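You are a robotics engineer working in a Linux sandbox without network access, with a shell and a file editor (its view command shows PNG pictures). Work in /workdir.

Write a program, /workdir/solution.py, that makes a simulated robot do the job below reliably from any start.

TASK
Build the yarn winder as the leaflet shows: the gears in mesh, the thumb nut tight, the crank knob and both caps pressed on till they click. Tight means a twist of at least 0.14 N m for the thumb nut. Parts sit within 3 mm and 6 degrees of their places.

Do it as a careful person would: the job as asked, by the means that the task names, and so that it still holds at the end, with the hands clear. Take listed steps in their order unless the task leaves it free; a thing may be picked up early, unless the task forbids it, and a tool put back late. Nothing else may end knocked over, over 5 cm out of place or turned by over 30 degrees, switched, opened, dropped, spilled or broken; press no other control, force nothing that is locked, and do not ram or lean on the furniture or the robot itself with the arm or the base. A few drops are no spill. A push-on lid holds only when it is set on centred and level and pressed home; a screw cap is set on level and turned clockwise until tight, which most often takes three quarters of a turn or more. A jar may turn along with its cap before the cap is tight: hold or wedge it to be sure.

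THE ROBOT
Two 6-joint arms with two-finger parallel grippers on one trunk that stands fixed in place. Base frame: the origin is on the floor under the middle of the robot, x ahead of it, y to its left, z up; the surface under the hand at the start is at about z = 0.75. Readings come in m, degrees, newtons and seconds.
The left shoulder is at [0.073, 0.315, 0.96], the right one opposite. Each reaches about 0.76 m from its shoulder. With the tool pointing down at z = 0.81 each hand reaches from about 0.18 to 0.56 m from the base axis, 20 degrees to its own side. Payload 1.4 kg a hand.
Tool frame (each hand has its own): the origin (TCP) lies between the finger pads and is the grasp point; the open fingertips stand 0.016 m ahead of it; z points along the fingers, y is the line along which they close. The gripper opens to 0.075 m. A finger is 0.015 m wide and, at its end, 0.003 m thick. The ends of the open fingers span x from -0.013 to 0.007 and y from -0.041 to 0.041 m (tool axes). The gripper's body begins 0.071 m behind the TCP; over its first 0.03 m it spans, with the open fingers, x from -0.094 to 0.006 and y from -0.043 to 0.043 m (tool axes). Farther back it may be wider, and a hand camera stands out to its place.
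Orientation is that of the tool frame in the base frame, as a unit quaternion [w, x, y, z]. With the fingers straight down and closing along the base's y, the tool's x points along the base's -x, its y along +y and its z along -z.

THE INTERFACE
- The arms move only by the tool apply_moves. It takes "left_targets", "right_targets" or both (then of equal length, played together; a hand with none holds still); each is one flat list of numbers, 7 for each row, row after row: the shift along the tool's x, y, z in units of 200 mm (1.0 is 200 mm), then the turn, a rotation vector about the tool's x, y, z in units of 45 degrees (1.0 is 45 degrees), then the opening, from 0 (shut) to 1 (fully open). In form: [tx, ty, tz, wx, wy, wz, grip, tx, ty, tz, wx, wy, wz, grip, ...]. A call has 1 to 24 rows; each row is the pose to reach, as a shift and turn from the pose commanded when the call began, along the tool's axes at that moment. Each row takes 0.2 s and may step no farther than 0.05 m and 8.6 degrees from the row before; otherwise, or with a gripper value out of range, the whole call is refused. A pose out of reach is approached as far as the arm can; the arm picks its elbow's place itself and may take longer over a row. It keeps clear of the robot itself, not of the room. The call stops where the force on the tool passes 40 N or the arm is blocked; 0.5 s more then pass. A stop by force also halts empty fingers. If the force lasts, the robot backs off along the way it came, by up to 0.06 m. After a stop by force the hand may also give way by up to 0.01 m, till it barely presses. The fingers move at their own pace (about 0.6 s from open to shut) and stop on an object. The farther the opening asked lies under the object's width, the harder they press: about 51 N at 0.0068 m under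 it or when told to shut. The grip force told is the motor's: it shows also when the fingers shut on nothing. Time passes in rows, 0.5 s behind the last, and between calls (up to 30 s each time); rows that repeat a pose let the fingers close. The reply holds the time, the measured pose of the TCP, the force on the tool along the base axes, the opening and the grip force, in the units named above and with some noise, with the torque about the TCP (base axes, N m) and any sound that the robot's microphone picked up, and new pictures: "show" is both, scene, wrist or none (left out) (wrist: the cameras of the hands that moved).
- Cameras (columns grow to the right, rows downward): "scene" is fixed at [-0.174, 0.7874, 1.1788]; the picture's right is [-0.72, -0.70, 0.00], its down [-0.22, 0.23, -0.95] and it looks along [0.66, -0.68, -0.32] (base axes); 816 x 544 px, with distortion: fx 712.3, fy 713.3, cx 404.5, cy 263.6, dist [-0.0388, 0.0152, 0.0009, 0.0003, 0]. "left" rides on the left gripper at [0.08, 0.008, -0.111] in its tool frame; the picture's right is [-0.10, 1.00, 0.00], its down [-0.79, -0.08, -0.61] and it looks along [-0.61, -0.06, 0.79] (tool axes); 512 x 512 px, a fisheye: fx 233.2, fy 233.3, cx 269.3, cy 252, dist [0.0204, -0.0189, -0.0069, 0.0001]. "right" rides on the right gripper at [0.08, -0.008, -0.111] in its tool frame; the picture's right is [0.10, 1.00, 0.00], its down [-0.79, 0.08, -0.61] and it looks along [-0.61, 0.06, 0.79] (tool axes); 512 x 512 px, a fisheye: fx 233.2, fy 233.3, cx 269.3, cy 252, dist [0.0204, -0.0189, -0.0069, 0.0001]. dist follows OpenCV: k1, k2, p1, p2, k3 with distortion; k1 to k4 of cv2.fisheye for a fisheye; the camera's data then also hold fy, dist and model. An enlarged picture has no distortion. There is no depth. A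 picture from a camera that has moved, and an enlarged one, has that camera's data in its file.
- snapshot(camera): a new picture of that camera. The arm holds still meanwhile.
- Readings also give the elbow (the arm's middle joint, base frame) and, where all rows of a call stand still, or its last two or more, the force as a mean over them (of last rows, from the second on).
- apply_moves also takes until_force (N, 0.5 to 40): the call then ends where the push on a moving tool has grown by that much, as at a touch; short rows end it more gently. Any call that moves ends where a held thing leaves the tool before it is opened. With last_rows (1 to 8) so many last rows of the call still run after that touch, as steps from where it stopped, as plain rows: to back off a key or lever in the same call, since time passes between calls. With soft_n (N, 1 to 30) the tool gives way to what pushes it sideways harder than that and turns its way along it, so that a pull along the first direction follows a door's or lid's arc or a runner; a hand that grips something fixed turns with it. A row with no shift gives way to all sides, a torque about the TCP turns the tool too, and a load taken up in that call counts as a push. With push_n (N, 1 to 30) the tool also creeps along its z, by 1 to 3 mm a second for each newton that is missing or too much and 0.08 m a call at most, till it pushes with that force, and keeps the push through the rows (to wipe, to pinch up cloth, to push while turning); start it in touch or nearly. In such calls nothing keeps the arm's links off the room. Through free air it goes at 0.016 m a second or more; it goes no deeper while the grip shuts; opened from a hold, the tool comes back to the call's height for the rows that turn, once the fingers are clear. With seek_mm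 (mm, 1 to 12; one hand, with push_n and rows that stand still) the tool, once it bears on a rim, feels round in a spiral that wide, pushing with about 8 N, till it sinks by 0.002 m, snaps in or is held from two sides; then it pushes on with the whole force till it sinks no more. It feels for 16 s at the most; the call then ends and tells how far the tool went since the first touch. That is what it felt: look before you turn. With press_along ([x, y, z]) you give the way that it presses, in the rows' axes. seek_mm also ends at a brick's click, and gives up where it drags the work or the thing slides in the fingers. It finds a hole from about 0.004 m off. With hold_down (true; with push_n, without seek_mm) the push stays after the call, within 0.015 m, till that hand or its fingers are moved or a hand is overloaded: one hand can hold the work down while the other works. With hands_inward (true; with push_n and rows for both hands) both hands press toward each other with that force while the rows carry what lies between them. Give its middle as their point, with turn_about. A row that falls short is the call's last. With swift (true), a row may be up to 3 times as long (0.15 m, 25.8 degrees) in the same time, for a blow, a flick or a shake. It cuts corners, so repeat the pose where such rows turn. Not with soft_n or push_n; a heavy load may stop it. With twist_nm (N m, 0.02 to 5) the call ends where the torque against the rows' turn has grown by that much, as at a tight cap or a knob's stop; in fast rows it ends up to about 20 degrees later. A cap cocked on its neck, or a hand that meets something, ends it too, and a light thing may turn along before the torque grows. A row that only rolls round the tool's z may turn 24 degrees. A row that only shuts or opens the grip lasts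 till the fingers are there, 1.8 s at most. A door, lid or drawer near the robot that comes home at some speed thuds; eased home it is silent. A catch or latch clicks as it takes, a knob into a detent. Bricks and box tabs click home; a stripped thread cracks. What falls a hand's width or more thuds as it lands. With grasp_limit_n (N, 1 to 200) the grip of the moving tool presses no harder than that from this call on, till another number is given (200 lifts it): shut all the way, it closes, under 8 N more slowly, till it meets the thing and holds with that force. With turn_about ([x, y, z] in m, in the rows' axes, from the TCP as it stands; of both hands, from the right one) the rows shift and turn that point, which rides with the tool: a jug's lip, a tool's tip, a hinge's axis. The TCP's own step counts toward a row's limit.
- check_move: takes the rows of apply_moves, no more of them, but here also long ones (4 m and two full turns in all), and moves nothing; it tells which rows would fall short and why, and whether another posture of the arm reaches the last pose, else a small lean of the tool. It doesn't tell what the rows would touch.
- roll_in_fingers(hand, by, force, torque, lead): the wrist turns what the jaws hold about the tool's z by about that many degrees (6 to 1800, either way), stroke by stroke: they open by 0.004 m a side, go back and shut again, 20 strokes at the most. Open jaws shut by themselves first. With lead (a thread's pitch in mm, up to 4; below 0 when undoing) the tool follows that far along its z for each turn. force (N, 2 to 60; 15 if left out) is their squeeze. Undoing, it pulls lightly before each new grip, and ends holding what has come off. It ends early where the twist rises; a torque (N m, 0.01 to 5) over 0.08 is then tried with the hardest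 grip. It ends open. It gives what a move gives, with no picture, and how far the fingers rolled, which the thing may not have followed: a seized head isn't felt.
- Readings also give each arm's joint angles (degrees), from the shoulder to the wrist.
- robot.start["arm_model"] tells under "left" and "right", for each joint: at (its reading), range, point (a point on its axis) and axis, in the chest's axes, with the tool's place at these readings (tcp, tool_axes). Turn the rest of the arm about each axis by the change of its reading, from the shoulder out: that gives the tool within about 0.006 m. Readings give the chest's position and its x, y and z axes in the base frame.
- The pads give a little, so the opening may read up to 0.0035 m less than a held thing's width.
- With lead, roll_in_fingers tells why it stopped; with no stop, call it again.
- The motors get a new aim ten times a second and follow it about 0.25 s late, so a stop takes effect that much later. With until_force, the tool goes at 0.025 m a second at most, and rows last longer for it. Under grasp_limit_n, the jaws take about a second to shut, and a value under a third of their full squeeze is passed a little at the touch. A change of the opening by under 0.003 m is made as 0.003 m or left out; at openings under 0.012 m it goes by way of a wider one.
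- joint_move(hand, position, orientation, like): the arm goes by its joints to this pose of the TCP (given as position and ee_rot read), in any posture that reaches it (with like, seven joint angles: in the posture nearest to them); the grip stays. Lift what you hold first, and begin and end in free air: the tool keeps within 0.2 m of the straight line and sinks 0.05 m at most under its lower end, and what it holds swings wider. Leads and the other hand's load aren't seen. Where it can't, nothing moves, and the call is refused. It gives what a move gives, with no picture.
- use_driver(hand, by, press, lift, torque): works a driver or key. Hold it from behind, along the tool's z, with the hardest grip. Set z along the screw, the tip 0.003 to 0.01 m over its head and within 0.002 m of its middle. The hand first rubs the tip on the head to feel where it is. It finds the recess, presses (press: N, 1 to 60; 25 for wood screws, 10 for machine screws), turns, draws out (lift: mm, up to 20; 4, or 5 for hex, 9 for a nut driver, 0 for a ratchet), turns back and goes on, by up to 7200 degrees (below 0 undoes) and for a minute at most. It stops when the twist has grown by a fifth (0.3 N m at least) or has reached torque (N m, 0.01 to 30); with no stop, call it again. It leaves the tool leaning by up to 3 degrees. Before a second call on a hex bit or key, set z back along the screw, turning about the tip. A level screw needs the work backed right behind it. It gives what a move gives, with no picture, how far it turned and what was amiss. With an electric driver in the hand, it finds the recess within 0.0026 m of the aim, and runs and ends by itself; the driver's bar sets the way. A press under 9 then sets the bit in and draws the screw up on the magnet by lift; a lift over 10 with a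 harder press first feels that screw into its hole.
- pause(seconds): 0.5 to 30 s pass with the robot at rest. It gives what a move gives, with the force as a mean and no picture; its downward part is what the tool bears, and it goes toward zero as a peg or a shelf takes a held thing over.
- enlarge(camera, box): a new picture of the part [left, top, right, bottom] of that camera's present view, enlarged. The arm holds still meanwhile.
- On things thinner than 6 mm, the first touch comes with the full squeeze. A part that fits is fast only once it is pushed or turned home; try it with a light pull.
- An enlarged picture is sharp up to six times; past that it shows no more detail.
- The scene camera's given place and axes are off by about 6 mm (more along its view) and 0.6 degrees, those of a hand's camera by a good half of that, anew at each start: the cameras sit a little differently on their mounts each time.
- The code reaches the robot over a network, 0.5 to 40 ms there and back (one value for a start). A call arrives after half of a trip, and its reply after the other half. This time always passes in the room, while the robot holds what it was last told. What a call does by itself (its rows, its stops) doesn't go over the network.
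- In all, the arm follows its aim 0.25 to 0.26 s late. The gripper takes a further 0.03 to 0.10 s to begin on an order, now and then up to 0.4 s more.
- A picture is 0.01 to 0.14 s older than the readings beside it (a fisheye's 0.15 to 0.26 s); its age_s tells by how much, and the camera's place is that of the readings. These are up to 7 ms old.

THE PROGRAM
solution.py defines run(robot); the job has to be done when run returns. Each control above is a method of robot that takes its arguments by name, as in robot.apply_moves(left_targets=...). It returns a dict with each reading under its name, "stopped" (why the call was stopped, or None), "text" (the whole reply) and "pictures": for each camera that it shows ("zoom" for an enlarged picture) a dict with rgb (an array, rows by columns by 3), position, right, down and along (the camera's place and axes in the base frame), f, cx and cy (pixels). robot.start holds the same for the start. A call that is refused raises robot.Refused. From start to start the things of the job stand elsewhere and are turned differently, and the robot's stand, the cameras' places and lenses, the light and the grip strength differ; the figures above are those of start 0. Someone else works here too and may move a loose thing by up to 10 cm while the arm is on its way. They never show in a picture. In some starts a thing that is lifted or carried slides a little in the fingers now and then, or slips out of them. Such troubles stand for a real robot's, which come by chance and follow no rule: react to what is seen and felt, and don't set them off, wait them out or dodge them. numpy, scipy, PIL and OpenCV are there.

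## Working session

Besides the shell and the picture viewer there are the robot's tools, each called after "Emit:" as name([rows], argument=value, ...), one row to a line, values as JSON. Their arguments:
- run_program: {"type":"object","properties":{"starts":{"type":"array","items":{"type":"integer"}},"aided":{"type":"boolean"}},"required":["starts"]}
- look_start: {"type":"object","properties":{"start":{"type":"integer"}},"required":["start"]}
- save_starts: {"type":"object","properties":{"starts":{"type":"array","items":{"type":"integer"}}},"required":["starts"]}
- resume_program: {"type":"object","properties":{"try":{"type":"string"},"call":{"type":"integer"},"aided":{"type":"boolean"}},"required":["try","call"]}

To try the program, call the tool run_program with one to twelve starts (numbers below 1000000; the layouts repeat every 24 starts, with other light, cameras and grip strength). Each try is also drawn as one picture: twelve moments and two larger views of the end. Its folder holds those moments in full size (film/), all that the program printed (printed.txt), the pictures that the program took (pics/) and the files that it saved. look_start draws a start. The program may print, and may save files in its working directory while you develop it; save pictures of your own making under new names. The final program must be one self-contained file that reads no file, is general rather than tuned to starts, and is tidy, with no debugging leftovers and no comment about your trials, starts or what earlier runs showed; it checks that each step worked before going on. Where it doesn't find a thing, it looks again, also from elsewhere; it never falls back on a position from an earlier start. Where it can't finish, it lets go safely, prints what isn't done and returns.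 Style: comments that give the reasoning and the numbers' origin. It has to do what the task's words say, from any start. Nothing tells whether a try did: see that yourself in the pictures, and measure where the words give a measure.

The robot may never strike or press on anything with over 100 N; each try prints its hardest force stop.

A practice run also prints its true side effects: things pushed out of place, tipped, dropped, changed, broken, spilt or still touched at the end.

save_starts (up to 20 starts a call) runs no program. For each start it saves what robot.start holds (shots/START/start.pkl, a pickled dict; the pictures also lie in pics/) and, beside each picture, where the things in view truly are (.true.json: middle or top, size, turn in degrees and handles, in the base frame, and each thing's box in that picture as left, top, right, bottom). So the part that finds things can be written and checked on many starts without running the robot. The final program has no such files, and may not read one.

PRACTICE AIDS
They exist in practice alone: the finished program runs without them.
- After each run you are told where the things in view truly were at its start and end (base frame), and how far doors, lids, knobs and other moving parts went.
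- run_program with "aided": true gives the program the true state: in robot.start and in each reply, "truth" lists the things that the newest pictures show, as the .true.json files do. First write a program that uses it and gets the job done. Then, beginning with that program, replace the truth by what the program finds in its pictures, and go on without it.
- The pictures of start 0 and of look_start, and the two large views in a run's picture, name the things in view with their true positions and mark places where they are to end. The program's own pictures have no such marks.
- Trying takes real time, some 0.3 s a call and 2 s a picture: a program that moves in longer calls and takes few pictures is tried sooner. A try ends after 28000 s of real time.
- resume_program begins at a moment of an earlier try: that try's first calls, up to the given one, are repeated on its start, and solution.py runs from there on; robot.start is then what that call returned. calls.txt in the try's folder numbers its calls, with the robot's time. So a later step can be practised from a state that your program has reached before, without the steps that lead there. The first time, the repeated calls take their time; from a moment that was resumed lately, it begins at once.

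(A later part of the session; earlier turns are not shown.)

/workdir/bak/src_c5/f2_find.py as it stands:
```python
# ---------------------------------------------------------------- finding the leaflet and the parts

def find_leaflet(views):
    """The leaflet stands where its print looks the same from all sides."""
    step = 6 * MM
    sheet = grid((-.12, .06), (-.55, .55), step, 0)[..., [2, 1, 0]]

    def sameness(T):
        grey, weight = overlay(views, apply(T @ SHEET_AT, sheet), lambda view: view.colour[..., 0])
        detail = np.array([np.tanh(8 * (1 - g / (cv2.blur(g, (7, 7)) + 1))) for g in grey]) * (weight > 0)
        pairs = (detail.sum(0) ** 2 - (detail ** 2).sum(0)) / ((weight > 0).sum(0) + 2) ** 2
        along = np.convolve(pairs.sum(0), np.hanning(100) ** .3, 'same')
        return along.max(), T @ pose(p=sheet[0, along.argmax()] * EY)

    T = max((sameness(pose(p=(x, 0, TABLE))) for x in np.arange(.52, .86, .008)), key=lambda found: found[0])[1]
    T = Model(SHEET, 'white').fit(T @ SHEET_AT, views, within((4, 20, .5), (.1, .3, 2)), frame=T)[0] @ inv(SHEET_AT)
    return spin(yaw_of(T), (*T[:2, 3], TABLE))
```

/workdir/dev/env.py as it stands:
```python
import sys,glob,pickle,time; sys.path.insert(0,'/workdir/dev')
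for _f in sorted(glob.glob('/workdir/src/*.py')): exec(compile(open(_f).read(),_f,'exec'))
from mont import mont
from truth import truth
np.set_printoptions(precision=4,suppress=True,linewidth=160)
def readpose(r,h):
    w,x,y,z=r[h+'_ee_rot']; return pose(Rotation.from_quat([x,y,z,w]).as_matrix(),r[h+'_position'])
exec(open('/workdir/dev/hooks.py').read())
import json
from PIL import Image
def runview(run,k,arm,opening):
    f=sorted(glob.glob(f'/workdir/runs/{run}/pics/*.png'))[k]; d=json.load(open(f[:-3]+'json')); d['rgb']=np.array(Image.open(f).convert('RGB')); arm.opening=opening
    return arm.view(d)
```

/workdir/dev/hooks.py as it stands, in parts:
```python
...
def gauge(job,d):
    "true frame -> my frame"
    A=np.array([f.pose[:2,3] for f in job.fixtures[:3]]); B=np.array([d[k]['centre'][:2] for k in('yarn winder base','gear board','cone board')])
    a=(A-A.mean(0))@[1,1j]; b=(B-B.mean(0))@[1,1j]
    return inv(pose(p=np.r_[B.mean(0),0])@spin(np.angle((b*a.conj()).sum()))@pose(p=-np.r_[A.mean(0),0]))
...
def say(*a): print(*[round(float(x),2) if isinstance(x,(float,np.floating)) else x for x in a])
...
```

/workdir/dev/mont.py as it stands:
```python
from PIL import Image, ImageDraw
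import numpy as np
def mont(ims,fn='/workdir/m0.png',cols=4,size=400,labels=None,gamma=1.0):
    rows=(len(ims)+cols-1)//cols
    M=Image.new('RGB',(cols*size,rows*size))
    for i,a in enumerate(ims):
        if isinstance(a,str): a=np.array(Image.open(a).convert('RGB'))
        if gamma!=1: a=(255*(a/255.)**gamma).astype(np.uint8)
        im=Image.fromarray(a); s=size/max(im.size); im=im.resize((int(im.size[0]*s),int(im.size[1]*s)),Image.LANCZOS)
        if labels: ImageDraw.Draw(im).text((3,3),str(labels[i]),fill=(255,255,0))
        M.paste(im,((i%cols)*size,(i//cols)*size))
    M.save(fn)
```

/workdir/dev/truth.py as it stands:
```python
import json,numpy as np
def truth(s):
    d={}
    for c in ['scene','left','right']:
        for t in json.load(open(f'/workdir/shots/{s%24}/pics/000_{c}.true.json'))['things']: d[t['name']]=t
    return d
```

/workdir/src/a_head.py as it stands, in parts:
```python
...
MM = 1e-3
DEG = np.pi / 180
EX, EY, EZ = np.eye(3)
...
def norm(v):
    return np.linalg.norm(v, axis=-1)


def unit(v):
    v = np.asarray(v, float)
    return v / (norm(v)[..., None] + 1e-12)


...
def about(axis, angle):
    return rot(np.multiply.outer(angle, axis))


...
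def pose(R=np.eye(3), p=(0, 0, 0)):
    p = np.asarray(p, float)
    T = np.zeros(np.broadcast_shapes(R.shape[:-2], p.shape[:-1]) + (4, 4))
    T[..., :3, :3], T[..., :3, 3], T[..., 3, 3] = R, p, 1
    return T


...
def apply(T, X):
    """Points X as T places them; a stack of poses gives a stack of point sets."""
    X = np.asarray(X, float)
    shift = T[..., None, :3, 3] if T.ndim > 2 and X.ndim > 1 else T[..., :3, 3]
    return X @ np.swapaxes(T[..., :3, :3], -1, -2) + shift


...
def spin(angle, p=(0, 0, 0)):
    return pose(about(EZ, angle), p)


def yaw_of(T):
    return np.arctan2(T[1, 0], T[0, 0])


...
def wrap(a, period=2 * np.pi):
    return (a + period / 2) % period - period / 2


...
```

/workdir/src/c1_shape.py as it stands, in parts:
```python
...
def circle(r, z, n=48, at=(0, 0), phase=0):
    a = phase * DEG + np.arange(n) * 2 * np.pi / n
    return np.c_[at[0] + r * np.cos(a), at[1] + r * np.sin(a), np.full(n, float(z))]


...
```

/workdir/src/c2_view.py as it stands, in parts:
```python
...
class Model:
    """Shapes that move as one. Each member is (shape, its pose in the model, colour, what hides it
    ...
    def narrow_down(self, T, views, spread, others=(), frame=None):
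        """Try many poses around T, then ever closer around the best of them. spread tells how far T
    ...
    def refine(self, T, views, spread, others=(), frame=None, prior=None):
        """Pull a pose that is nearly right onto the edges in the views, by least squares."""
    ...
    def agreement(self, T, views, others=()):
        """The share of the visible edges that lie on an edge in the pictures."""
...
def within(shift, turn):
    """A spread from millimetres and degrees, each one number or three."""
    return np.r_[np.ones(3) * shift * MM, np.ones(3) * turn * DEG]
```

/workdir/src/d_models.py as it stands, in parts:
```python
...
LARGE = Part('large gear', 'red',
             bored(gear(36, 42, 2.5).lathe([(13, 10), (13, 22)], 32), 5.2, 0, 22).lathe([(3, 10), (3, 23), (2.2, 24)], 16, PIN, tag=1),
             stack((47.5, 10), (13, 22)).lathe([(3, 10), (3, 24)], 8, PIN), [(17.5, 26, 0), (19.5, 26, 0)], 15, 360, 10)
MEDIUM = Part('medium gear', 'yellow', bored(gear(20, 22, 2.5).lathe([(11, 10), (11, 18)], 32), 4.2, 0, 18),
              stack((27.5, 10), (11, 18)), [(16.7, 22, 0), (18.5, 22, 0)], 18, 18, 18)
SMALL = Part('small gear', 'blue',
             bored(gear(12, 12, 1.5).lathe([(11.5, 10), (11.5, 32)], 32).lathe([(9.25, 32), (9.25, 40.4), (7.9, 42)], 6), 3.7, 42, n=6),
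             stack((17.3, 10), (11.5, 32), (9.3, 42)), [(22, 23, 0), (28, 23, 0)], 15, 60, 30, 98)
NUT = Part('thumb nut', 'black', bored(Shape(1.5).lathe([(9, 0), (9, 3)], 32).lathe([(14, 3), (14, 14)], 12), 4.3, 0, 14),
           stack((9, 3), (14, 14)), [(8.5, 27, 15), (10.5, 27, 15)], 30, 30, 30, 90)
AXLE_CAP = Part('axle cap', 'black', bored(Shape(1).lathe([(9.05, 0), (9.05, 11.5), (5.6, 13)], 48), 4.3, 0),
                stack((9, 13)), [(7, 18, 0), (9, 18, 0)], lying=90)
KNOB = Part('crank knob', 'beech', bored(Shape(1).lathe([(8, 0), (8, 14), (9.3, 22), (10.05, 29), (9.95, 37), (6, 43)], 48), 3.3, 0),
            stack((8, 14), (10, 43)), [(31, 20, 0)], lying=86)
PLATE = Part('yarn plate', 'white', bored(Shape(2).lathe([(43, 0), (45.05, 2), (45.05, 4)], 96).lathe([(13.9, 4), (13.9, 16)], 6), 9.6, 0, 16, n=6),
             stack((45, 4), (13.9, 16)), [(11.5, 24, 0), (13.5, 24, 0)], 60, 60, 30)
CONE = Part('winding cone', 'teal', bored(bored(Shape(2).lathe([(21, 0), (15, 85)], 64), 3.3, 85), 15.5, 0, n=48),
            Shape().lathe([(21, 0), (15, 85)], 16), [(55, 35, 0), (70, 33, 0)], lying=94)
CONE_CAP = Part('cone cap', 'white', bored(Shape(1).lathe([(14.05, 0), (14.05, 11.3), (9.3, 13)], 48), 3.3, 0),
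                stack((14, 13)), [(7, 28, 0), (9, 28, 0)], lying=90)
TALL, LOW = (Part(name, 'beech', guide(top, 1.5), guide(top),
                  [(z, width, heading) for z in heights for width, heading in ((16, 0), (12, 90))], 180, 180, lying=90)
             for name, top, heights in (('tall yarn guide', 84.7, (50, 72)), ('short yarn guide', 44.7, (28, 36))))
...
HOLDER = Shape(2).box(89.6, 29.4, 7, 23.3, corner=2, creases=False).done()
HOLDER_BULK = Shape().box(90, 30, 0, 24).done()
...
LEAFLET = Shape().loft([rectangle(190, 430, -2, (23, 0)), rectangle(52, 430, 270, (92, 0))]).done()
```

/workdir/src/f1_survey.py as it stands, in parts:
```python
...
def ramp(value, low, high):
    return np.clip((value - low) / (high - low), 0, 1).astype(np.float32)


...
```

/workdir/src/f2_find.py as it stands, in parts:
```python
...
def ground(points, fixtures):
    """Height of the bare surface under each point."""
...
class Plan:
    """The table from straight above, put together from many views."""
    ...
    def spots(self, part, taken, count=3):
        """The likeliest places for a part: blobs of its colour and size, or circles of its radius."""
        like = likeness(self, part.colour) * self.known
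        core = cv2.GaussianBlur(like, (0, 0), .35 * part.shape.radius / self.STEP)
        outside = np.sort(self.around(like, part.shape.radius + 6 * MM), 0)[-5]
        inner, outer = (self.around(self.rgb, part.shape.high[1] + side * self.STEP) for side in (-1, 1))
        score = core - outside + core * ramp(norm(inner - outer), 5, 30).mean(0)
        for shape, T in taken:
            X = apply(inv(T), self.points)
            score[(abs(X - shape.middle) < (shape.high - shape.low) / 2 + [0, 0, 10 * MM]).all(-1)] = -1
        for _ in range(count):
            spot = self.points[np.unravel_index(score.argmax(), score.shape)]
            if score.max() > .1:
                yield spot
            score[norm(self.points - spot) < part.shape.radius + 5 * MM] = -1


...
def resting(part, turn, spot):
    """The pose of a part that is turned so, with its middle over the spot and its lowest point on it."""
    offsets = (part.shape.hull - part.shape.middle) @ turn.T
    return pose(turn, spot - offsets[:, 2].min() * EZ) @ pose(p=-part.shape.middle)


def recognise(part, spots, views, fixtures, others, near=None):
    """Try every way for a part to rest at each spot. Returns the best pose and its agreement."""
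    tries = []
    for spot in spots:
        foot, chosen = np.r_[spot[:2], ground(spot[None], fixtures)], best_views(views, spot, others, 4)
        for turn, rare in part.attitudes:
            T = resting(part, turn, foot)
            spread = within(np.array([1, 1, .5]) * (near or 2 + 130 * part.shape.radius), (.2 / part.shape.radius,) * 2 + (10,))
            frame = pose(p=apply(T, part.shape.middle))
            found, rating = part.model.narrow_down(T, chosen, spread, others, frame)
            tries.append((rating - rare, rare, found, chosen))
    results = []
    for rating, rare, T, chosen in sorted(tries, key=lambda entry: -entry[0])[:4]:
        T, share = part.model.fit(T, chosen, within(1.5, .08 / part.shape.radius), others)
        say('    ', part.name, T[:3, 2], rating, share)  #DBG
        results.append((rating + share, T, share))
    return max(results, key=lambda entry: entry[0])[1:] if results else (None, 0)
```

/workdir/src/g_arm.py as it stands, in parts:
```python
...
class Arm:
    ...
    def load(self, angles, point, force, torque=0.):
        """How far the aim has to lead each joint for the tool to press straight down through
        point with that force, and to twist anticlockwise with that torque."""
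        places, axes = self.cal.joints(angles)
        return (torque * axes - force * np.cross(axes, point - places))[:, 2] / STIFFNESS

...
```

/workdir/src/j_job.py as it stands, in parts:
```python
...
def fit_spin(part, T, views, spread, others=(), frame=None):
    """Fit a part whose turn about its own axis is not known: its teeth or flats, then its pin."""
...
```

View /workdir/m0.png

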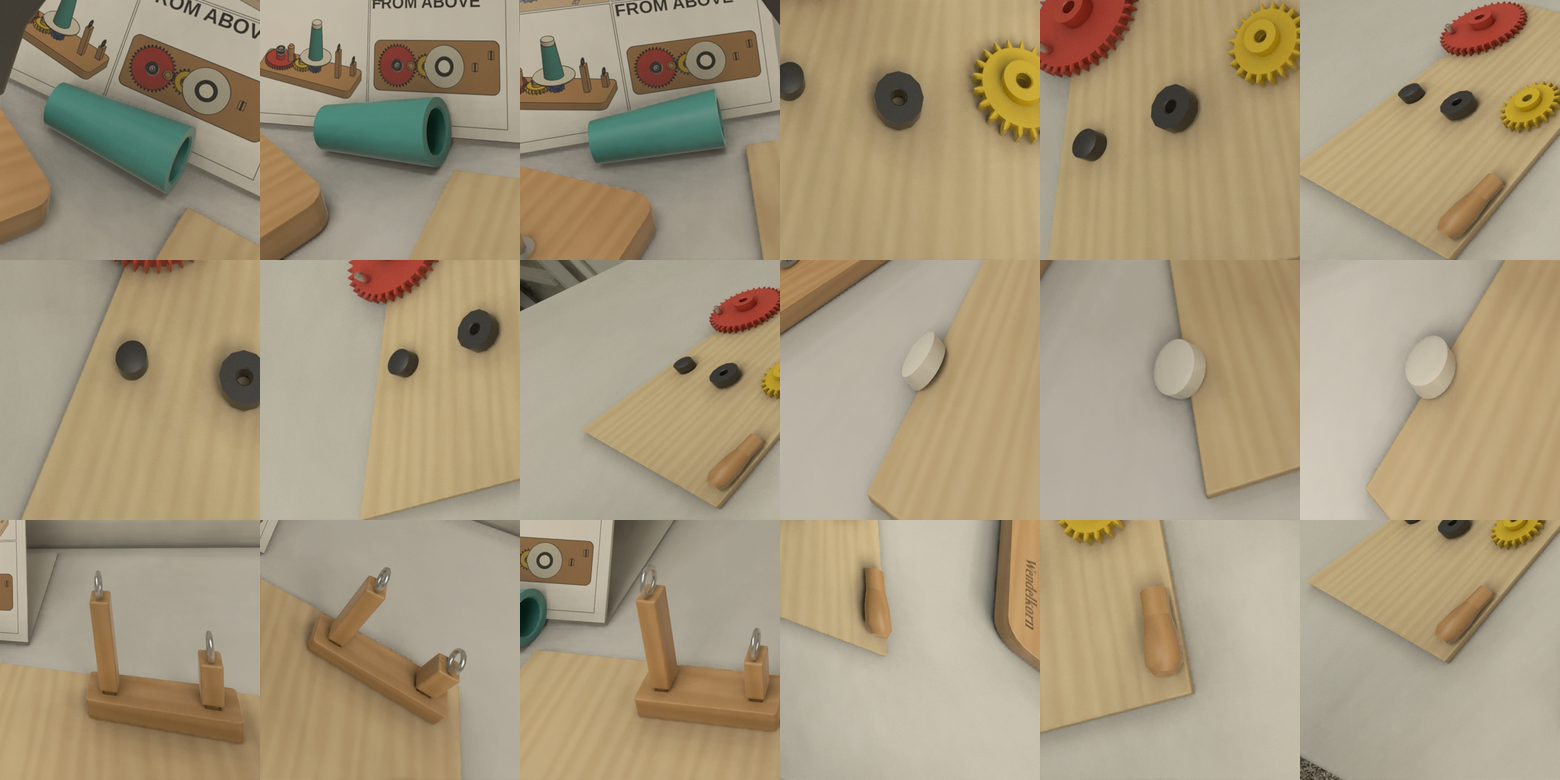

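Emit:
run_program(starts=[1,2,4,5,6,9,10,11,15,17,22,23], aided=true)

```text
start 1: the program ran to its end; ended at 222 s after 138 calls; force stops 0; side effects: none; picture: runs/025_start1/film.png
truly, at the start (base frame, m): yarn winder base middle [0.471, 0.003, 0.827], turned -98.0 degrees; large gear middle [0.548, 0.327, 0.77], turned -38.0 degrees; medium gear middle [0.347, 0.173, 0.763], turned -112.0 degrees; small gear middle [0.522, 0.209, 0.779], turned -90.0 degrees; yarn plate middle [0.473, -0.356, 0.766], turned -20.0 degrees; winding cone middle [0.565, -0.236, 0.8], turned -58.0 degrees; tall yarn guide middle [0.567, -0.323, 0.814], turned -98.0 degrees; short yarn guide middle [0.559, -0.382, 0.794], turned -98.0 degrees; thumb nut middle [0.442, 0.256, 0.765], turned 14.0 degrees; axle cap middle [0.357, 0.335, 0.764], turned 44.0 degrees; crank knob middle [0.356, 0.242, 0.768], turned 8.0 degrees; cone cap middle [0.385, -0.237, 0.764], turned -103.0 degrees; gear board middle [0.455, 0.295, 0.754], turned -90.0 degrees; cone board middle [0.475, -0.3, 0.762], turned -98.0 degrees
truly, at the end (base frame, m): yarn winder base middle [0.471, 0.003, 0.827], turned -98.0 degrees; large gear middle [0.548, 0.327, 0.77], turned -38.0 degrees; medium gear middle [0.347, 0.173, 0.763], turned -112.0 degrees; small gear middle [0.522, 0.209, 0.779], turned -90.0 degrees; yarn plate middle [0.473, -0.356, 0.766], turned -20.0 degrees; winding cone middle [0.565, -0.236, 0.8], turned -58.0 degrees; tall yarn guide middle [0.567, -0.323, 0.814], turned -98.0 degrees; short yarn guide middle [0.559, -0.382, 0.794], turned -98.0 degrees; thumb nut middle [0.442, 0.256, 0.765], turned 14.0 degrees; axle cap middle [0.357, 0.335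, 0.764], turned 44.0 degrees; crank knob middle [0.356, 0.242, 0.768], turned 8.0 degrees; cone cap middle [0.385, -0.237, 0.764], turned -103.0 degrees; cone board middle [0.475, -0.3, 0.762], turned -98.0 degrees; gear board middle [0.455, 0.295, 0.754], turned -90.0 degrees; yarn winder leaflet middle [0.735, -0.005, 0.883], turned -90.0 degrees
0.92 11 138 222 207

start 2: the program ran to its end; ended at 219 s after 138 calls; force stops 0; side effects: none; picture: runs/025_start2/film.png
truly, at the start (base frame, m): yarn winder base middle [0.363, 0.124, 0.827], turned -158.0 degrees; large gear middle [0.471, 0.421, 0.77], turned -150.0 degrees; medium gear middle [0.291, 0.382, 0.767], turned -88.0 degrees; small gear middle [0.49, 0.28, 0.779], turned -90.0 degrees; yarn plate middle [0.377, -0.259, 0.766], turned -49.0 degrees; winding cone middle [0.477, -0.167, 0.8], turned -168.0 degrees; tall yarn guide middle [0.477, -0.217, 0.814], turned -97.0 degrees; short yarn guide middle [0.47, -0.276, 0.794], turned -97.0 degrees; thumb nut middle [0.312, 0.46, 0.757], turned 104.0 degrees; axle cap middle [0.349, 0.389, 0.764], turned -80.0 degrees; crank knob middle [0.39, 0.281, 0.768], turned -152.0 degrees; cone cap middle [0.273, -0.145, 0.764], turned 84.0 degrees; gear board middle [0.405, 0.345, 0.754], turned -90.0 degrees; cone board middle [0.384, -0.195, 0.762], turned -97.0 degrees; yarn winder leaflet middle [0.662, -0.018, 0.883], turned -88.0 degrees
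truly, at the end (base frame, m): yarn winder base middle [0.363, 0.124, 0.827], turned -158.0 degrees; large gear middle [0.471, 0.421, 0.77], turned -150.0 degrees; medium gear middle [0.291, 0.382, 0.767], turned -88.0 degrees; small gear middle [0.49, 0.28, 0.779], turned -90.0 degrees; yarn plate middle [0.377, -0.259, 0.766], turned -49.0 degrees; winding cone middle [0.477, -0.167, 0.8], turned -168.0 degrees; tall yarn guide middle [0.477, -0.217, 0.814], turned -97.0 degrees; short yarn guide middle [0.47, -0.276, 0.794], turned -97.0 degrees; thumb nut middle [0.312, 0.46, 0.757], turned 104.0 degrees; axle cap middle [0.349, 0.389, 0.764], turned -80.0 degrees; crank knob middle [0.39, 0.281, 0.768], turned -152.0 degrees; cone cap middle [0.273, -0.145, 0.764], turned 84.0 degrees; cone board middle [0.384, -0.195, 0.762], turned -97.0 degrees; yarn winder leaflet middle [0.662, -0.018, 0.883], turned -88.0 degrees; gear board middle [0.405, 0.345, 0.754], turned -90.0 degrees
0.88 11 138 219 192

start 4: the program ran to its end; ended at 218 s after 138 calls; force stops 0; side effects: none; picture: runs/025_start4/film.png
truly, at the start (base frame, m): yarn winder base middle [0.481, -0.157, 0.827], turned 20.0 degrees; large gear middle [0.571, 0.183, 0.77], turned 173.0 degrees; medium gear middle [0.534, 0.088, 0.767], turned -89.0 degrees; small gear middle [0.578, 0.018, 0.771], turned -158.0 degrees; yarn plate middle [0.415, -0.516, 0.766], turned -48.0 degrees; winding cone middle [0.647, -0.389, 0.768], turned 60.0 degrees; tall yarn guide middle [0.571, -0.433, 0.814], turned -94.0 degrees; short yarn guide middle [0.567, -0.493, 0.794], turned -94.0 degrees; thumb nut middle [0.486, 0.2, 0.765], turned 91.0 degrees; axle cap middle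 [0.465, 0.255, 0.76], turned -70.0 degrees; crank knob middle [0.464, 0.034, 0.763], turned -136.0 degrees; cone cap middle [0.454, -0.321, 0.764], turned -81.0 degrees; cone board middle [0.476, -0.417, 0.762], turned -94.0 degrees; gear board middle [0.538, 0.148, 0.754], turned -89.0 degrees
truly, at the end (base frame, m): yarn winder base middle [0.481, -0.157, 0.827], turned 20.0 degrees; large gear middle [0.571, 0.183, 0.77], turned 173.0 degrees; medium gear middle [0.534, 0.088, 0.767], turned -89.0 degrees; small gear middle [0.578, 0.018, 0.771], turned -158.0 degrees; yarn plate middle [0.415, -0.516, 0.766], turned -48.0 degrees; winding cone middle [0.647, -0.389, 0.768], turned 60.0 degrees; tall yarn guide middle [0.571, -0.433, 0.814], turned -94.0 degrees; short yarn guide middle [0.567, -0.493, 0.794], turned -94.0 degrees; thumb nut middle [0.486, 0.2, 0.765], turned 91.0 degrees; axle cap middle [0.465, 0.255, 0.76], turned -70.0 degrees; crank knob middle [0.464, 0.034, 0.763], turned -136.0 degrees; cone cap middle [0.454, -0.321, 0.764], turned -81.0 degrees; gear board middle [0.538, 0.148, 0.754], turned -89.0 degrees; cone board middle [0.476, -0.417, 0.762], turned -94.0 degrees; yarn winder leaflet middle [0.793, -0.19, 0.883], turned -90.0 degrees
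0.94 11 138 218 194

start 5: the program ran to its end; ended at 231 s after 138 calls; force stops 0; side effects: none; picture: runs/025_start5/film.png
truly, at the start (base frame, m): yarn winder base middle [0.419, 0.144, 0.827], turned -1.0 degrees; large gear middle [0.543, 0.45, 0.77], turned 56.0 degrees; medium gear middle [0.342, 0.381, 0.767], turned 127.0 degrees; small gear middle [0.399, 0.242, 0.771], turned 45.0 degrees; yarn plate middle [0.349, -0.265, 0.766], turned -41.0 degrees; winding cone middle [0.548, -0.14, 0.8], turned 124.0 degrees; tall yarn guide middle [0.536, -0.221, 0.814], turned -95.0 degrees; short yarn guide middle [0.53, -0.28, 0.794], turned -95.0 degrees; thumb nut middle [0.37, 0.502, 0.762], turned 37.0 degrees; axle cap middle [0.416, 0.523, 0.756], turned 133.0 degrees; crank knob middle [0.351, 0.315, 0.768], turned 180.0 degrees; cone cap middle [0.342, -0.125, 0.764], turned 158.0 degrees; gear board middle [0.455, 0.395, 0.754], turned -90.0 degrees; cone board middle [0.442, -0.202, 0.762], turned -95.0 degrees
truly, at the end (base frame, m): yarn winder base middle [0.419, 0.144, 0.827], turned -1.0 degrees; large gear middle [0.543, 0.45, 0.77], turned 56.0 degrees; medium gear middle [0.342, 0.381, 0.767], turned 127.0 degrees; small gear middle [0.399, 0.242, 0.771], turned 45.0 degrees; yarn plate middle [0.349, -0.265, 0.766], turned -41.0 degrees; winding cone middle [0.548, -0.14, 0.8], turned 124.0 degrees; tall yarn guide middle [0.536, -0.221, 0.814], turned -95.0 degrees; short yarn guide middle [0.53, -0.28, 0.794], turned -95.0 degrees; thumb nut middle [0.37, 0.502, 0.762], turned 37.0 degrees; axle cap middle [0.416, 0.523, 0.756], turned 133.0 degrees; crank knob middle [0.351, 0.315, 0.768],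 turned 180.0 degrees; cone cap middle [0.342, -0.125, 0.764], turned 158.0 degrees; cone board middle [0.442, -0.202, 0.762], turned -95.0 degrees; gear board middle [0.455, 0.395, 0.754], turned -90.0 degrees; yarn winder leaflet middle [0.742, 0.111, 0.883], turned -90.0 degrees
0.86 11 138 231 197

start 6: the program ran to its end; ended at 228 s after 138 calls; force stops 0; side effects: none; picture: runs/025_start6/film.png
truly, at the start (base frame, m): yarn winder base middle [0.516, 0.136, 0.827], turned 91.0 degrees; large gear middle [0.426, 0.453, 0.77], turned 169.0 degrees; medium gear middle [0.374, 0.307, 0.767], turned 136.0 degrees; small gear middle [0.49, 0.33, 0.779], turned -90.0 degrees; yarn plate middle [0.36, -0.209, 0.766], turned 157.0 degrees; winding cone middle [0.493, -0.103, 0.8], turned 90.0 degrees; tall yarn guide middle [0.488, -0.202, 0.814], turned -104.0 degrees; short yarn guide middle [0.473, -0.26, 0.794], turned -104.0 degrees; thumb nut middle [0.325, 0.46, 0.765], turned 90.0 degrees; axle cap middle [0.307, 0.409, 0.764], turned 154.0 degrees; crank knob middle [0.327, 0.239, 0.76], turned 12.0 degrees; cone cap middle [0.293, -0.104, 0.764], turned 103.0 degrees; cone board middle [0.398, -0.169, 0.762], turned -104.0 degrees; gear board middle [0.405, 0.395, 0.754], turned -90.0 degrees
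truly, at the end (base frame, m): yarn winder base middle [0.516, 0.136, 0.827], turned 91.0 degrees; large gear middle [0.426, 0.453, 0.77], turned 169.0 degrees; medium gear middle [0.374, 0.307, 0.767], turned 136.0 degrees; small gear middle [0.49, 0.33, 0.779], turned -90.0 degrees; yarn plate middle [0.36, -0.209, 0.766], turned 157.0 degrees; winding cone middle [0.493, -0.103, 0.8], turned 90.0 degrees; tall yarn guide middle [0.488, -0.202, 0.814], turned -104.0 degrees; short yarn guide middle [0.473, -0.26, 0.794], turned -104.0 degrees; thumb nut middle [0.325, 0.46, 0.765], turned 90.0 degrees; axle cap middle [0.307, 0.409, 0.764], turned 154.0 degrees; crank knob middle [0.327, 0.239, 0.76], turned 12.0 degrees; cone cap middle [0.293, -0.104, 0.764], turned 103.0 degrees; cone board middle [0.398, -0.169, 0.762], turned -104.0 degrees; gear board middle [0.405, 0.395, 0.754], turned -90.0 degrees; yarn winder leaflet middle [0.692, 0.115, 0.883], turned -91.0 degrees
0.88 11 138 228 187

start 9: the program ran to its end; ended at 227 s after 138 calls; force stops 0; side effects: none; picture: runs/025_start9/film.png
truly, at the start (base frame, m): yarn winder base middle [0.452, 0.089, 0.827], turned -22.0 degrees; large gear middle [0.535, 0.483, 0.77], turned 139.0 degrees; medium gear middle [0.379, 0.25, 0.759], turned 89.0 degrees; small gear middle [0.442, 0.328, 0.779], turned -180.0 degrees; yarn plate middle [0.342, -0.24, 0.766], turned -153.0 degrees; winding cone middle [0.511, -0.335, 0.768], turned 4.0 degrees; tall yarn guide middle [0.542, -0.186, 0.814], turned -91.0 degrees; short yarn guide middle [0.541, -0.246, 0.794], turned -91.0 degrees; thumb nut middle [0.387, 0.505, 0.76], turned 123.0 degrees; axle cap middle [0.435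, 0.442, 0.764], turned -60.0 degrees; crank knob middle [0.515, 0.279, 0.76], turned -135.0 degrees; cone cap middle [0.335, -0.093, 0.764], turned -92.0 degrees; gear board middle [0.455, 0.395, 0.754], turned -90.0 degrees; cone board middle [0.447, -0.175, 0.762], turned -91.0 degrees; yarn winder leaflet middle [0.725, 0.103, 0.883], turned -90.0 degrees
truly, at the end (base frame, m): yarn winder base middle [0.452, 0.089, 0.827], turned -22.0 degrees; large gear middle [0.535, 0.483, 0.77], turned 139.0 degrees; medium gear middle [0.379, 0.25, 0.759], turned 89.0 degrees; small gear middle [0.442, 0.328, 0.779], turned -180.0 degrees; yarn plate middle [0.342, -0.24, 0.766], turned -153.0 degrees; winding cone middle [0.511, -0.335, 0.768], turned 4.0 degrees; tall yarn guide middle [0.542, -0.186, 0.814], turned -91.0 degrees; short yarn guide middle [0.541, -0.246, 0.794], turned -91.0 degrees; thumb nut middle [0.387, 0.505, 0.76], turned 123.0 degrees; axle cap middle [0.435, 0.442, 0.764], turned -60.0 degrees; crank knob middle [0.515, 0.279, 0.76], turned -135.0 degrees; cone cap middle [0.335, -0.093, 0.764], turned -92.0 degrees; cone board middle [0.447, -0.175, 0.762], turned -91.0 degrees; gear board middle [0.455, 0.395, 0.754], turned -90.0 degrees; yarn winder leaflet middle [0.725, 0.103, 0.883], turned -90.0 degrees
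0.89 11 138 227 197

start 10: the program ran to its end; ended at 223 s after 138 calls; force stops 0; side effects: none; picture: runs/025_start10/film.png
truly, at the start (base frame, m): yarn winder base middle [0.517, -0.051, 0.827], turned -164.0 degrees; large gear middle [0.556, 0.339, 0.77], turned 166.0 degrees; medium gear middle [0.544, 0.124, 0.763], turned 145.0 degrees; small gear middle [0.463, 0.103, 0.771], turned -156.0 degrees; yarn plate middle [0.407, -0.372, 0.766], turned -176.0 degrees; winding cone middle [0.572, -0.242, 0.8], turned -16.0 degrees; tall yarn guide middle [0.607, -0.318, 0.814], turned -73.0 degrees; short yarn guide middle [0.624, -0.375, 0.794], turned -73.0 degrees; thumb nut middle [0.431, 0.301, 0.765], turned -71.0 degrees; axle cap middle [0.441, 0.361, 0.759], turned -173.0 degrees; crank knob middle [0.399, 0.188, 0.779], turned 91.0 degrees; cone cap middle [0.432, -0.257, 0.764], turned 179.0 degrees; gear board middle [0.478, 0.245, 0.754], turned -89.0 degrees; cone board middle [0.513, -0.336, 0.762], turned -73.0 degrees
truly, at the end (base frame, m): yarn winder base middle [0.517, -0.051, 0.827], turned -164.0 degrees; large gear middle [0.556, 0.339, 0.77], turned 166.0 degrees; medium gear middle [0.544, 0.124, 0.763], turned 145.0 degrees; small gear middle [0.463, 0.103, 0.771], turned -156.0 degrees; yarn plate middle [0.407, -0.372, 0.766], turned -176.0 degrees; winding cone middle [0.572, -0.242, 0.8], turned -16.0 degrees; tall yarn guide middle [0.607, -0.318, 0.814], turned -73.0 degrees; short yarn guide middle [0.624, -0.375, 0.794], turned -73.0 degrees; thumb nut middle [0.431, 0.301, 0.765], turned -71.0 degrees; axle cap middle [0.441, 0.361, 0.759], turned -173.0 degrees; crank knob middle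 [0.399, 0.188, 0.779], turned 91.0 degrees; cone cap middle [0.432, -0.257, 0.764], turned 179.0 degrees; cone board middle [0.513, -0.336, 0.762], turned -73.0 degrees; gear board middle [0.478, 0.245, 0.754], turned -89.0 degrees
0.9 11 138 223 200

start 11: the program ran to its end; ended at 223 s after 138 calls; force stops 0; side effects: none; picture: runs/025_start11/film.png
truly, at the start (base frame, m): yarn winder base middle [0.318, 0.133, 0.827], turned -171.0 degrees; large gear middle [0.417, 0.435, 0.77], turned -90.0 degrees; medium gear middle [0.241, 0.394, 0.767], turned 170.0 degrees; small gear middle [0.438, 0.312, 0.779], turned -123.0 degrees; yarn plate middle [0.28, -0.229, 0.766], turned -170.0 degrees; winding cone middle [0.461, -0.045, 0.768], turned -178.0 degrees; tall yarn guide middle [0.467, -0.206, 0.814], turned -93.0 degrees; short yarn guide middle [0.465, -0.266, 0.794], turned -93.0 degrees; thumb nut middle [0.27, 0.474, 0.765], turned 81.0 degrees; axle cap middle [0.318, 0.524, 0.756], turned -111.0 degrees; crank knob middle [0.303, 0.301, 0.768], turned 76.0 degrees; cone cap middle [0.387, -0.208, 0.764], turned -101.0 degrees; gear board middle [0.355, 0.395, 0.754], turned -90.0 degrees; cone board middle [0.373, -0.192, 0.762], turned -93.0 degrees; yarn winder leaflet middle [0.614, 0.146, 0.883], turned -90.0 degrees
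truly, at the end (base frame, m): yarn winder base middle [0.318, 0.133, 0.827], turned -171.0 degrees; large gear middle [0.417, 0.435, 0.77], turned -90.0 degrees; medium gear middle [0.241, 0.394, 0.767], turned 170.0 degrees; small gear middle [0.438, 0.312, 0.779], turned -123.0 degrees; yarn plate middle [0.28, -0.229, 0.766], turned -170.0 degrees; winding cone middle [0.461, -0.045, 0.768], turned -178.0 degrees; tall yarn guide middle [0.467, -0.206, 0.814], turned -93.0 degrees; short yarn guide middle [0.465, -0.266, 0.794], turned -93.0 degrees; thumb nut middle [0.27, 0.474, 0.765], turned 81.0 degrees; axle cap middle [0.318, 0.524, 0.756], turned -111.0 degrees; crank knob middle [0.303, 0.301, 0.768], turned 76.0 degrees; cone cap middle [0.387, -0.208, 0.764], turned -101.0 degrees; cone board middle [0.373, -0.192, 0.762], turned -93.0 degrees; gear board middle [0.355, 0.395, 0.754], turned -90.0 degrees; yarn winder leaflet middle [0.614, 0.146, 0.883], turned -90.0 degrees
0.89 11 138 223 196

start 15: the program ran to its end; ended at 230 s after 138 calls; force stops 0; side effects: none; picture: runs/025_start15/film.png
truly, at the start (base frame, m): yarn winder base middle [0.488, 0.11, 0.827], turned -89.0 degrees; large gear middle [0.521, 0.524, 0.768], turned 100.0 degrees; medium gear middle [0.367, 0.248, 0.759], turned 54.0 degrees; small gear middle [0.437, 0.325, 0.779], turned 24.0 degrees; yarn plate middle [0.351, -0.253, 0.765], turned -164.0 degrees; winding cone middle [0.551, -0.12, 0.8], turned -96.0 degrees; tall yarn guide middle [0.579, -0.193, 0.814], turned -96.0 degrees; short yarn guide middle [0.573, -0.253, 0.794], turned -96.0 degrees; thumb nut middle [0.357, 0.513, 0.762], turned -128.0 degrees; axle cap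 middle [0.404, 0.372, 0.764], turned -15.0 degrees; crank knob middle [0.351, 0.352, 0.779], turned 90.0 degrees; cone cap middle [0.348, -0.027, 0.756], turned -47.0 degrees; gear board middle [0.432, 0.407, 0.754], turned -90.0 degrees; cone board middle [0.485, -0.174, 0.762], turned -96.0 degrees; yarn winder leaflet middle [0.725, 0.195, 0.883], turned -89.0 degrees
truly, at the end (base frame, m): yarn winder base middle [0.488, 0.11, 0.827], turned -89.0 degrees; large gear middle [0.521, 0.524, 0.768], turned 100.0 degrees; medium gear middle [0.367, 0.248, 0.759], turned 54.0 degrees; small gear middle [0.437, 0.325, 0.779], turned 24.0 degrees; yarn plate middle [0.351, -0.253, 0.765], turned -164.0 degrees; winding cone middle [0.551, -0.12, 0.8], turned -96.0 degrees; tall yarn guide middle [0.579, -0.193, 0.814], turned -96.0 degrees; short yarn guide middle [0.573, -0.253, 0.794], turned -96.0 degrees; thumb nut middle [0.357, 0.513, 0.762], turned -128.0 degrees; axle cap middle [0.404, 0.372, 0.764], turned -15.0 degrees; crank knob middle [0.351, 0.352, 0.779], turned 90.0 degrees; cone cap middle [0.348, -0.027, 0.756], turned -47.0 degrees; cone board middle [0.485, -0.174, 0.762], turned -96.0 degrees; gear board middle [0.432, 0.407, 0.754], turned -90.0 degrees; yarn winder leaflet middle [0.725, 0.195, 0.883], turned -89.0 degrees
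0.91 11 138 230 202

start 17: the program ran to its end; ended at 226 s after 138 calls; force stops 0; side effects: none; picture: runs/025_start17/film.png
truly, at the start (base frame, m): yarn winder base middle [0.485, -0.049, 0.827], turned -87.0 degrees; large gear middle [0.512, 0.358, 0.768], turned 147.0 degrees; medium gear middle [0.479, 0.165, 0.767], turned 7.0 degrees; small gear middle [0.54, 0.18, 0.779], turned -90.0 degrees; yarn plate middle [0.407, -0.329, 0.766], turned 99.0 degrees; winding cone middle [0.629, -0.261, 0.768], turned -88.0 degrees; tall yarn guide middle [0.548, -0.333, 0.814], turned -86.0 degrees; short yarn guide middle [0.552, -0.393, 0.794], turned -86.0 degrees; thumb nut middle [0.355, 0.282, 0.765], turned 163.0 degrees; axle cap middle [0.362, 0.361, 0.759], turned 3.0 degrees; crank knob middle [0.373, 0.114, 0.76], turned 167.0 degrees; cone cap middle [0.317, -0.33, 0.761], turned -79.0 degrees; gear board middle [0.455, 0.245, 0.754], turned -90.0 degrees; cone board middle [0.453, -0.329, 0.762], turned -86.0 degrees
truly, at the end (base frame, m): yarn winder base middle [0.485, -0.049, 0.827], turned -87.0 degrees; large gear middle [0.512, 0.358, 0.768], turned 147.0 degrees; medium gear middle [0.479, 0.165, 0.767], turned 7.0 degrees; small gear middle [0.54, 0.18, 0.779], turned -90.0 degrees; yarn plate middle [0.407, -0.329, 0.766], turned 99.0 degrees; winding cone middle [0.629, -0.261, 0.768], turned -88.0 degrees; tall yarn guide middle [0.548, -0.333, 0.814], turned -86.0 degrees; short yarn guide middle [0.552, -0.393, 0.794], turned -86.0 degrees; thumb nut middle [0.355, 0.282, 0.765], turned 163.0 degrees; axle cap middle [0.362, 0.361, 0.759], turned 3.0 degrees; crank knob middle [0.373, 0.114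, 0.76], turned 167.0 degrees; cone cap middle [0.317, -0.33, 0.761], turned -79.0 degrees; cone board middle [0.453, -0.329, 0.762], turned -86.0 degrees; yarn winder leaflet middle [0.708, 0.036, 0.883], turned -89.0 degrees; gear board middle [0.455, 0.245, 0.754], turned -90.0 degrees
0.92 11 138 226 200

start 22: the program ran to its end; ended at 221 s after 138 calls; force stops 0; side effects: none; picture: runs/025_start22/film.png
truly, at the start (base frame, m): yarn winder base middle [0.554, -0.005, 0.827], turned -93.0 degrees; large gear middle [0.528, 0.329, 0.77], turned -168.0 degrees; medium gear middle [0.39, 0.243, 0.767], turned -82.0 degrees; small gear middle [0.503, 0.212, 0.779], turned 33.0 degrees; yarn plate middle [0.541, -0.248, 0.766], turned 165.0 degrees; winding cone middle [0.677, -0.259, 0.768], turned 79.0 degrees; tall yarn guide middle [0.579, -0.324, 0.814], turned -100.0 degrees; short yarn guide middle [0.568, -0.383, 0.794], turned -100.0 degrees; thumb nut middle [0.58, 0.422, 0.757], turned 161.0 degrees; axle cap middle [0.409, 0.403, 0.76], turned 58.0 degrees; crank knob middle [0.555, 0.161, 0.76], turned 35.0 degrees; cone cap middle [0.388, -0.181, 0.764], turned -126.0 degrees; gear board middle [0.505, 0.295, 0.754], turned -90.0 degrees; cone board middle [0.487, -0.297, 0.762], turned -100.0 degrees
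truly, at the end (base frame, m): yarn winder base middle [0.554, -0.005, 0.827], turned -93.0 degrees; large gear middle [0.528, 0.329, 0.77], turned -168.0 degrees; medium gear middle [0.39, 0.243, 0.767], turned -82.0 degrees; small gear middle [0.503, 0.212, 0.779], turned 33.0 degrees; yarn plate middle [0.541, -0.248, 0.766], turned 165.0 degrees; winding cone middle [0.677, -0.259, 0.768], turned 79.0 degrees; tall yarn guide middle [0.579, -0.324, 0.814], turned -100.0 degrees; short yarn guide middle [0.568, -0.383, 0.794], turned -100.0 degrees; thumb nut middle [0.58, 0.422, 0.757], turned 161.0 degrees; axle cap middle [0.409, 0.403, 0.76], turned 58.0 degrees; crank knob middle [0.555, 0.161, 0.76], turned 35.0 degrees; cone cap middle [0.388, -0.181, 0.764], turned -126.0 degrees; cone board middle [0.487, -0.297, 0.762], turned -100.0 degrees; gear board middle [0.505, 0.295, 0.754], turned -90.0 degrees
0.81 11 138 221 208

start 23: the program ran to its end; ended at 218 s after 138 calls; force stops 0; side effects: none; picture: runs/025_start23/film.png
truly, at the start (base frame, m): yarn winder base middle [0.492, -0.109, 0.827], turned -176.0 degrees; large gear middle [0.555, 0.328, 0.77], turned -148.0 degrees; medium gear middle [0.485, 0.173, 0.767], turned -131.0 degrees; small gear middle [0.568, 0.193, 0.779], turned 72.0 degrees; yarn plate middle [0.468, -0.426, 0.766], turned 13.0 degrees; winding cone middle [0.639, -0.268, 0.8], turned -72.0 degrees; tall yarn guide middle [0.639, -0.346, 0.814], turned -93.0 degrees; short yarn guide middle [0.635, -0.406, 0.794], turned -93.0 degrees; thumb nut middle [0.423, 0.253, 0.765], turned -44.0 degrees; axle cap middle [0.451, 0.383, 0.756], turned -171.0 degrees; crank knob middle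 [0.387, 0.201, 0.767], turned 173.0 degrees; cone cap middle [0.443, -0.3, 0.764], turned -170.0 degrees; gear board middle [0.496, 0.248, 0.754], turned -86.0 degrees; cone board middle [0.544, -0.331, 0.762], turned -93.0 degrees
truly, at the end (base frame, m): yarn winder base middle [0.492, -0.109, 0.827], turned -176.0 degrees; large gear middle [0.555, 0.328, 0.77], turned -148.0 degrees; medium gear middle [0.485, 0.173, 0.767], turned -131.0 degrees; small gear middle [0.568, 0.193, 0.779], turned 72.0 degrees; yarn plate middle [0.468, -0.426, 0.766], turned 13.0 degrees; winding cone middle [0.639, -0.268, 0.8], turned -72.0 degrees; tall yarn guide middle [0.639, -0.346, 0.814], turned -93.0 degrees; short yarn guide middle [0.635, -0.406, 0.794], turned -93.0 degrees; thumb nut middle [0.423, 0.253, 0.765], turned -44.0 degrees; axle cap middle [0.451, 0.383, 0.756], turned -171.0 degrees; crank knob middle [0.387, 0.201, 0.767], turned 173.0 degrees; cone cap middle [0.443, -0.3, 0.764], turned -170.0 degrees; cone board middle [0.544, -0.331, 0.762], turned -93.0 degrees; gear board middle [0.496, 0.248, 0.754], turned -86.0 degrees; yarn winder leaflet middle [0.797, -0.014, 0.883], turned -91.0 degrees
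0.91 11 138 218 203
```

```bash
cd /workdir && export OMP_NUM_THREADS=1
python3 - <<'E'
s=open('src/f2_find.py').read()
a=s.index('def recognise(')
s=s[:a]+'''def agreement_each(model, T, views, others):
    """Mean agreement with pictures from different poses, which the arm's error shifts a little."""
    return np.mean([model.agreement(model.refine(T, [view], within(.6, .3), others), [view], others) for view in views])


def recognise(part, spot, views, fixtures, others):
    """Try every way for a part to rest near a spot. Returns the best pose and its agreement."""
    size = part.shape.radius
    around = spot + circle(part.shape.high[1] + 2 * MM, 0, 16)
    levels = ground(around, fixtures)
    downhill = (spot - around).T @ levels
    ways = [(turn, level, rare, 1) for turn, rare in part.attitudes for level in np.unique(levels)]
    if np.ptp(levels):  # it may lean on a board's edge
        tip = about(np.cross(EZ, unit(downhill)), np.ptp(levels) / part.shape.high[1] * .7)
        ways += [(tip @ turn, levels.min(), rare + .02, 4) for turn, rare in part.attitudes[:2]]
    tries = []
    for turn, level, rare, doubt in ways:
        T = resting(part, turn, np.r_[spot[:2], level])
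        spread = within((2 + 100 * size,) * 2 + (1,), (doubt * .03 / size,) * 2 + (10,))
        found, rating = part.model.narrow_down(T, views, spread, others, pose(p=apply(T, part.shape.middle)))
        tries.append((rating - rare, rare, found))
    results = []
    for rating, rare, T in sorted(tries, key=lambda entry: -entry[0])[:4]:
        T = fit_spin(part, T, views, within(1, .04 / size), others)[0]
        share = agreement_each(part.model, T, views, others)
        say('    ', part.name, T[:3, 2], rating, share)  #DBG
        results.append((share - rare, T, share))
    return max(results, key=lambda entry: entry[0])[1:]
'''
s=s.replace('''        outside = np.sort(self.around(like, part.shape.radius + 6 * MM), 0)[-5]
''','''        outside = np.sort(self.around(like, part.shape.radius + 6 * MM), 0)[-4]
''').replace('''core * ramp(norm(inner - outer), 5, 30).mean(0)''','''2 * core * np.sort(ramp(norm(inner - outer), 4, 30), 0)[:10].mean(0)''')
open('src/f2_find.py','w').write(s)
E
cat > dev/tfind.py <<'E'
exec(open('/workdir/dev/env.py').read())
from multiprocessing import Pool
cv2.setNumThreads(1)
def look(n): return load(glob.glob(f'/workdir/runs/02[45]_start{n}/look.pkl')[0])
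args=sys.argv[1:]; names=[a for a in args if not a.isdigit()]; ns=[int(a) for a in args if a.isdigit()] or [0,1,2,4,5,6,9,10,11,15,17,22,23]
if len(ns)>3: say=lambda *a:None
def one(n):
    job,Z,d,L=look(n); t0=time.time(); G=gauge(job,d); views=list(job.stations)
    B=job.fixtures[2].pose
    H=max((B@spin(a)@pose(p=(.04,.095,0)) for a in(0,np.pi)),key=lambda T:Model(HOLDER,'beech').agreement(T,views))
    taken=[(LEAFLET,L),(HOLDER_BULK,H)]; fx=[(f.bulk,f.pose) for f in job.fixtures[:1]]
    for p,x in((TALL,-.03),(LOW,.03)): taken.append((p.bulk,H@pose(p=(x,0,.011))))
    plan=Plan(views,job.fixtures,taken+fx); out=[]
    for p in (LARGE,MEDIUM,SMALL,CONE,PLATE,NUT,AXLE_CAP,CONE_CAP,KNOB):
        t=d.get(p.name); sp=list(plan.spots(p,taken)); c=apply(G,t['centre'])
        rank=np.argmin([norm((s-c)[:2]) for s in sp]); es=norm((sp[rank]-c)[:2])*1e3
        if names and not any(a in p.name for a in names): taken.append((p.bulk,pose(p=c-p.shape.middle))); continue
        t1=time.time(); T,q=recognise(p,sp[rank] if es<25 else c,Z[p.name],job.fixtures,taken+fx); taken.append((p.bulk,T))
        e=norm((apply(T,p.shape.middle)-c+[0,0,.001]))*1e3; tl=np.arccos(T[2,2])/DEG
        ey=wrap(yaw_of(T)-(t['yaw']+30*(p in(SMALL,PLATE)))*DEG,p.period)/DEG if p.period and t['tilt']<15 else 0
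        bad=e>2.2 or abs(tl-t['tilt'])>4 or q<.55 or rank or es>10 or abs(ey)>4
        out.append(f"{p.name[:6]} {q:.2f}"+(f" [r{rank} s{es:.0f} e{e:.1f} tilt {tl:.0f}/{t['tilt']} y{ey:.0f}]" if bad else ''))
    print(n,round(time.time()-t0),'; '.join(out),flush=True)
if __name__=='__main__':
    with Pool(2) as P: P.map(one,ns,1)
E
python3 dev/tfind.py
```

```text
1 21 large  0.68; medium 0.72; small  0.70; windin 0.93; yarn p 0.54 [r0 s2 e1.6 tilt 1/0 y-6]; thumb  0.72 [r0 s2 e1.7 tilt 1/0 y-6]; axle c 0.69; cone c 0.87; crank  0.81 [r0 s12 e0.9 tilt 86/86 y0]
0 21 large  0.79; medium 0.64; small  0.79; windin 0.74 [r1 s26 e1.1 tilt 94/94 y0]; yarn p 0.68; thumb  0.62; axle c 0.55 [r0 s2 e1.7 tilt 2/0 y0]; cone c 0.80; crank  0.53 [r0 s7 e2.0 tilt 87/86 y0]
4 19 large  0.79; medium 0.80; small  0.71; windin 0.54 [r0 s31 e2.0 tilt 94/94 y0]; yarn p 0.60 [r0 s3 e3.6 tilt 10/10 y-9]; thumb  0.53 [r0 s3 e1.9 tilt 0/0 y-1]; axle c 0.52 [r0 s2 e2.2 tilt 37/33 y0]; cone c 0.93; crank  0.43 [r0 s6 e4.5 tilt 87/102 y0]
2 22 large  0.85; medium 0.39 [r0 s3 e2.1 tilt 1/0 y0]; small  0.74; windin 0.65; yarn p 0.87; thumb  0.46 [r0 s0 e2.2 tilt 2/0 y6]; axle c 0.69; cone c 0.89; crank  0.88
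5 21 large  0.70 [r0 s7 e2.9 tilt 0/0 y1]; medium 0.75; small  0.54 [r0 s2 e1.2 tilt 0/0 y-29]; windin 0.82; yarn p 0.81 [r0 s1 e1.1 tilt 0/0 y6]; thumb  0.61 [r0 s5 e1.7 tilt 36/40 y0]; axle c 0.92 [r0 s1 e2.4 tilt 0/0 y0]; cone c 0.85; crank  0.85
6 21 large  0.72; medium 0.72; small  0.72; windin 0.88; yarn p 0.85; thumb  0.56 [r0 s5 e2.8 tilt 2/0 y1]; axle c 0.60; cone c 0.91; crank  0.78
9 21 large  0.78; medium 0.79; small  0.69; windin 0.47 [r0 s25 e1.6 tilt 94/94 y0]; yarn p 0.72; thumb  0.62; axle c 0.93; cone c 0.87; crank  0.68
10 21 large  0.73; medium 0.85; small  0.66; windin 0.82; yarn p 0.77; thumb  0.67; axle c 0.71; cone c 0.83; crank  0.87
11 20 large  0.79; medium 0.56; small  0.78; windin 0.74; yarn p 0.88; thumb  0.55 [r0 s4 e1.1 tilt 1/0 y1]; axle c 0.69; cone c 0.91; crank  0.86
15 21 large  0.77; medium 0.85; small  0.69; windin 0.82 [r0 s3 e2.3 tilt 0/0 y0]; yarn p 0.52 [r0 s2 e1.9 tilt 9/10 y-5]; thumb  0.60 [r0 s6 e2.4 tilt 36/41 y0]; axle c 0.74; cone c 0.66; crank  0.62
17 21 large  0.59; medium 0.80; small  0.78; windin 0.83 [r0 s30 e1.4 tilt 94/94 y0]; yarn p 0.75; thumb  0.80; axle c 0.68; cone c 0.45 [r0 s5 e2.1 tilt 18/21 y0]; crank  0.82
22 21 large  0.78 [r0 s5 e4.9 tilt 0/0 y-1]; medium 0.80 [r0 s4 e5.2 tilt 1/0 y-1]; small  0.64 [r0 s4 e4.6 tilt 1/0 y-1]; windin 0.62 [r0 s21 e3.0 tilt 94/94 y0]; yarn p 0.71 [r0 s3 e2.5 tilt 0/0 y-8]; thumb  0.55 [r0 s6 e4.4 tilt 1/0 y-6]; axle c 0.45 [r0 s6 e4.8 tilt 36/35 y0]; cone c 0.90 [r0 s3 e3.5 tilt 1/0 y0]; crank  0.54 [r0 s2 e4.3 tilt 87/86 y0]
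23 21 large  0.82; medium 0.81; small  0.82; windin 0.65; yarn p 0.78 [r0 s2 e0.7 tilt 0/0 y5]; thumb  0.83; axle c 0.87 [r0 s2 e2.2 tilt 1/180 y0]; cone c 0.94; crank  0.65 [r0 s12 e1.5 tilt 88/84 y0]
```

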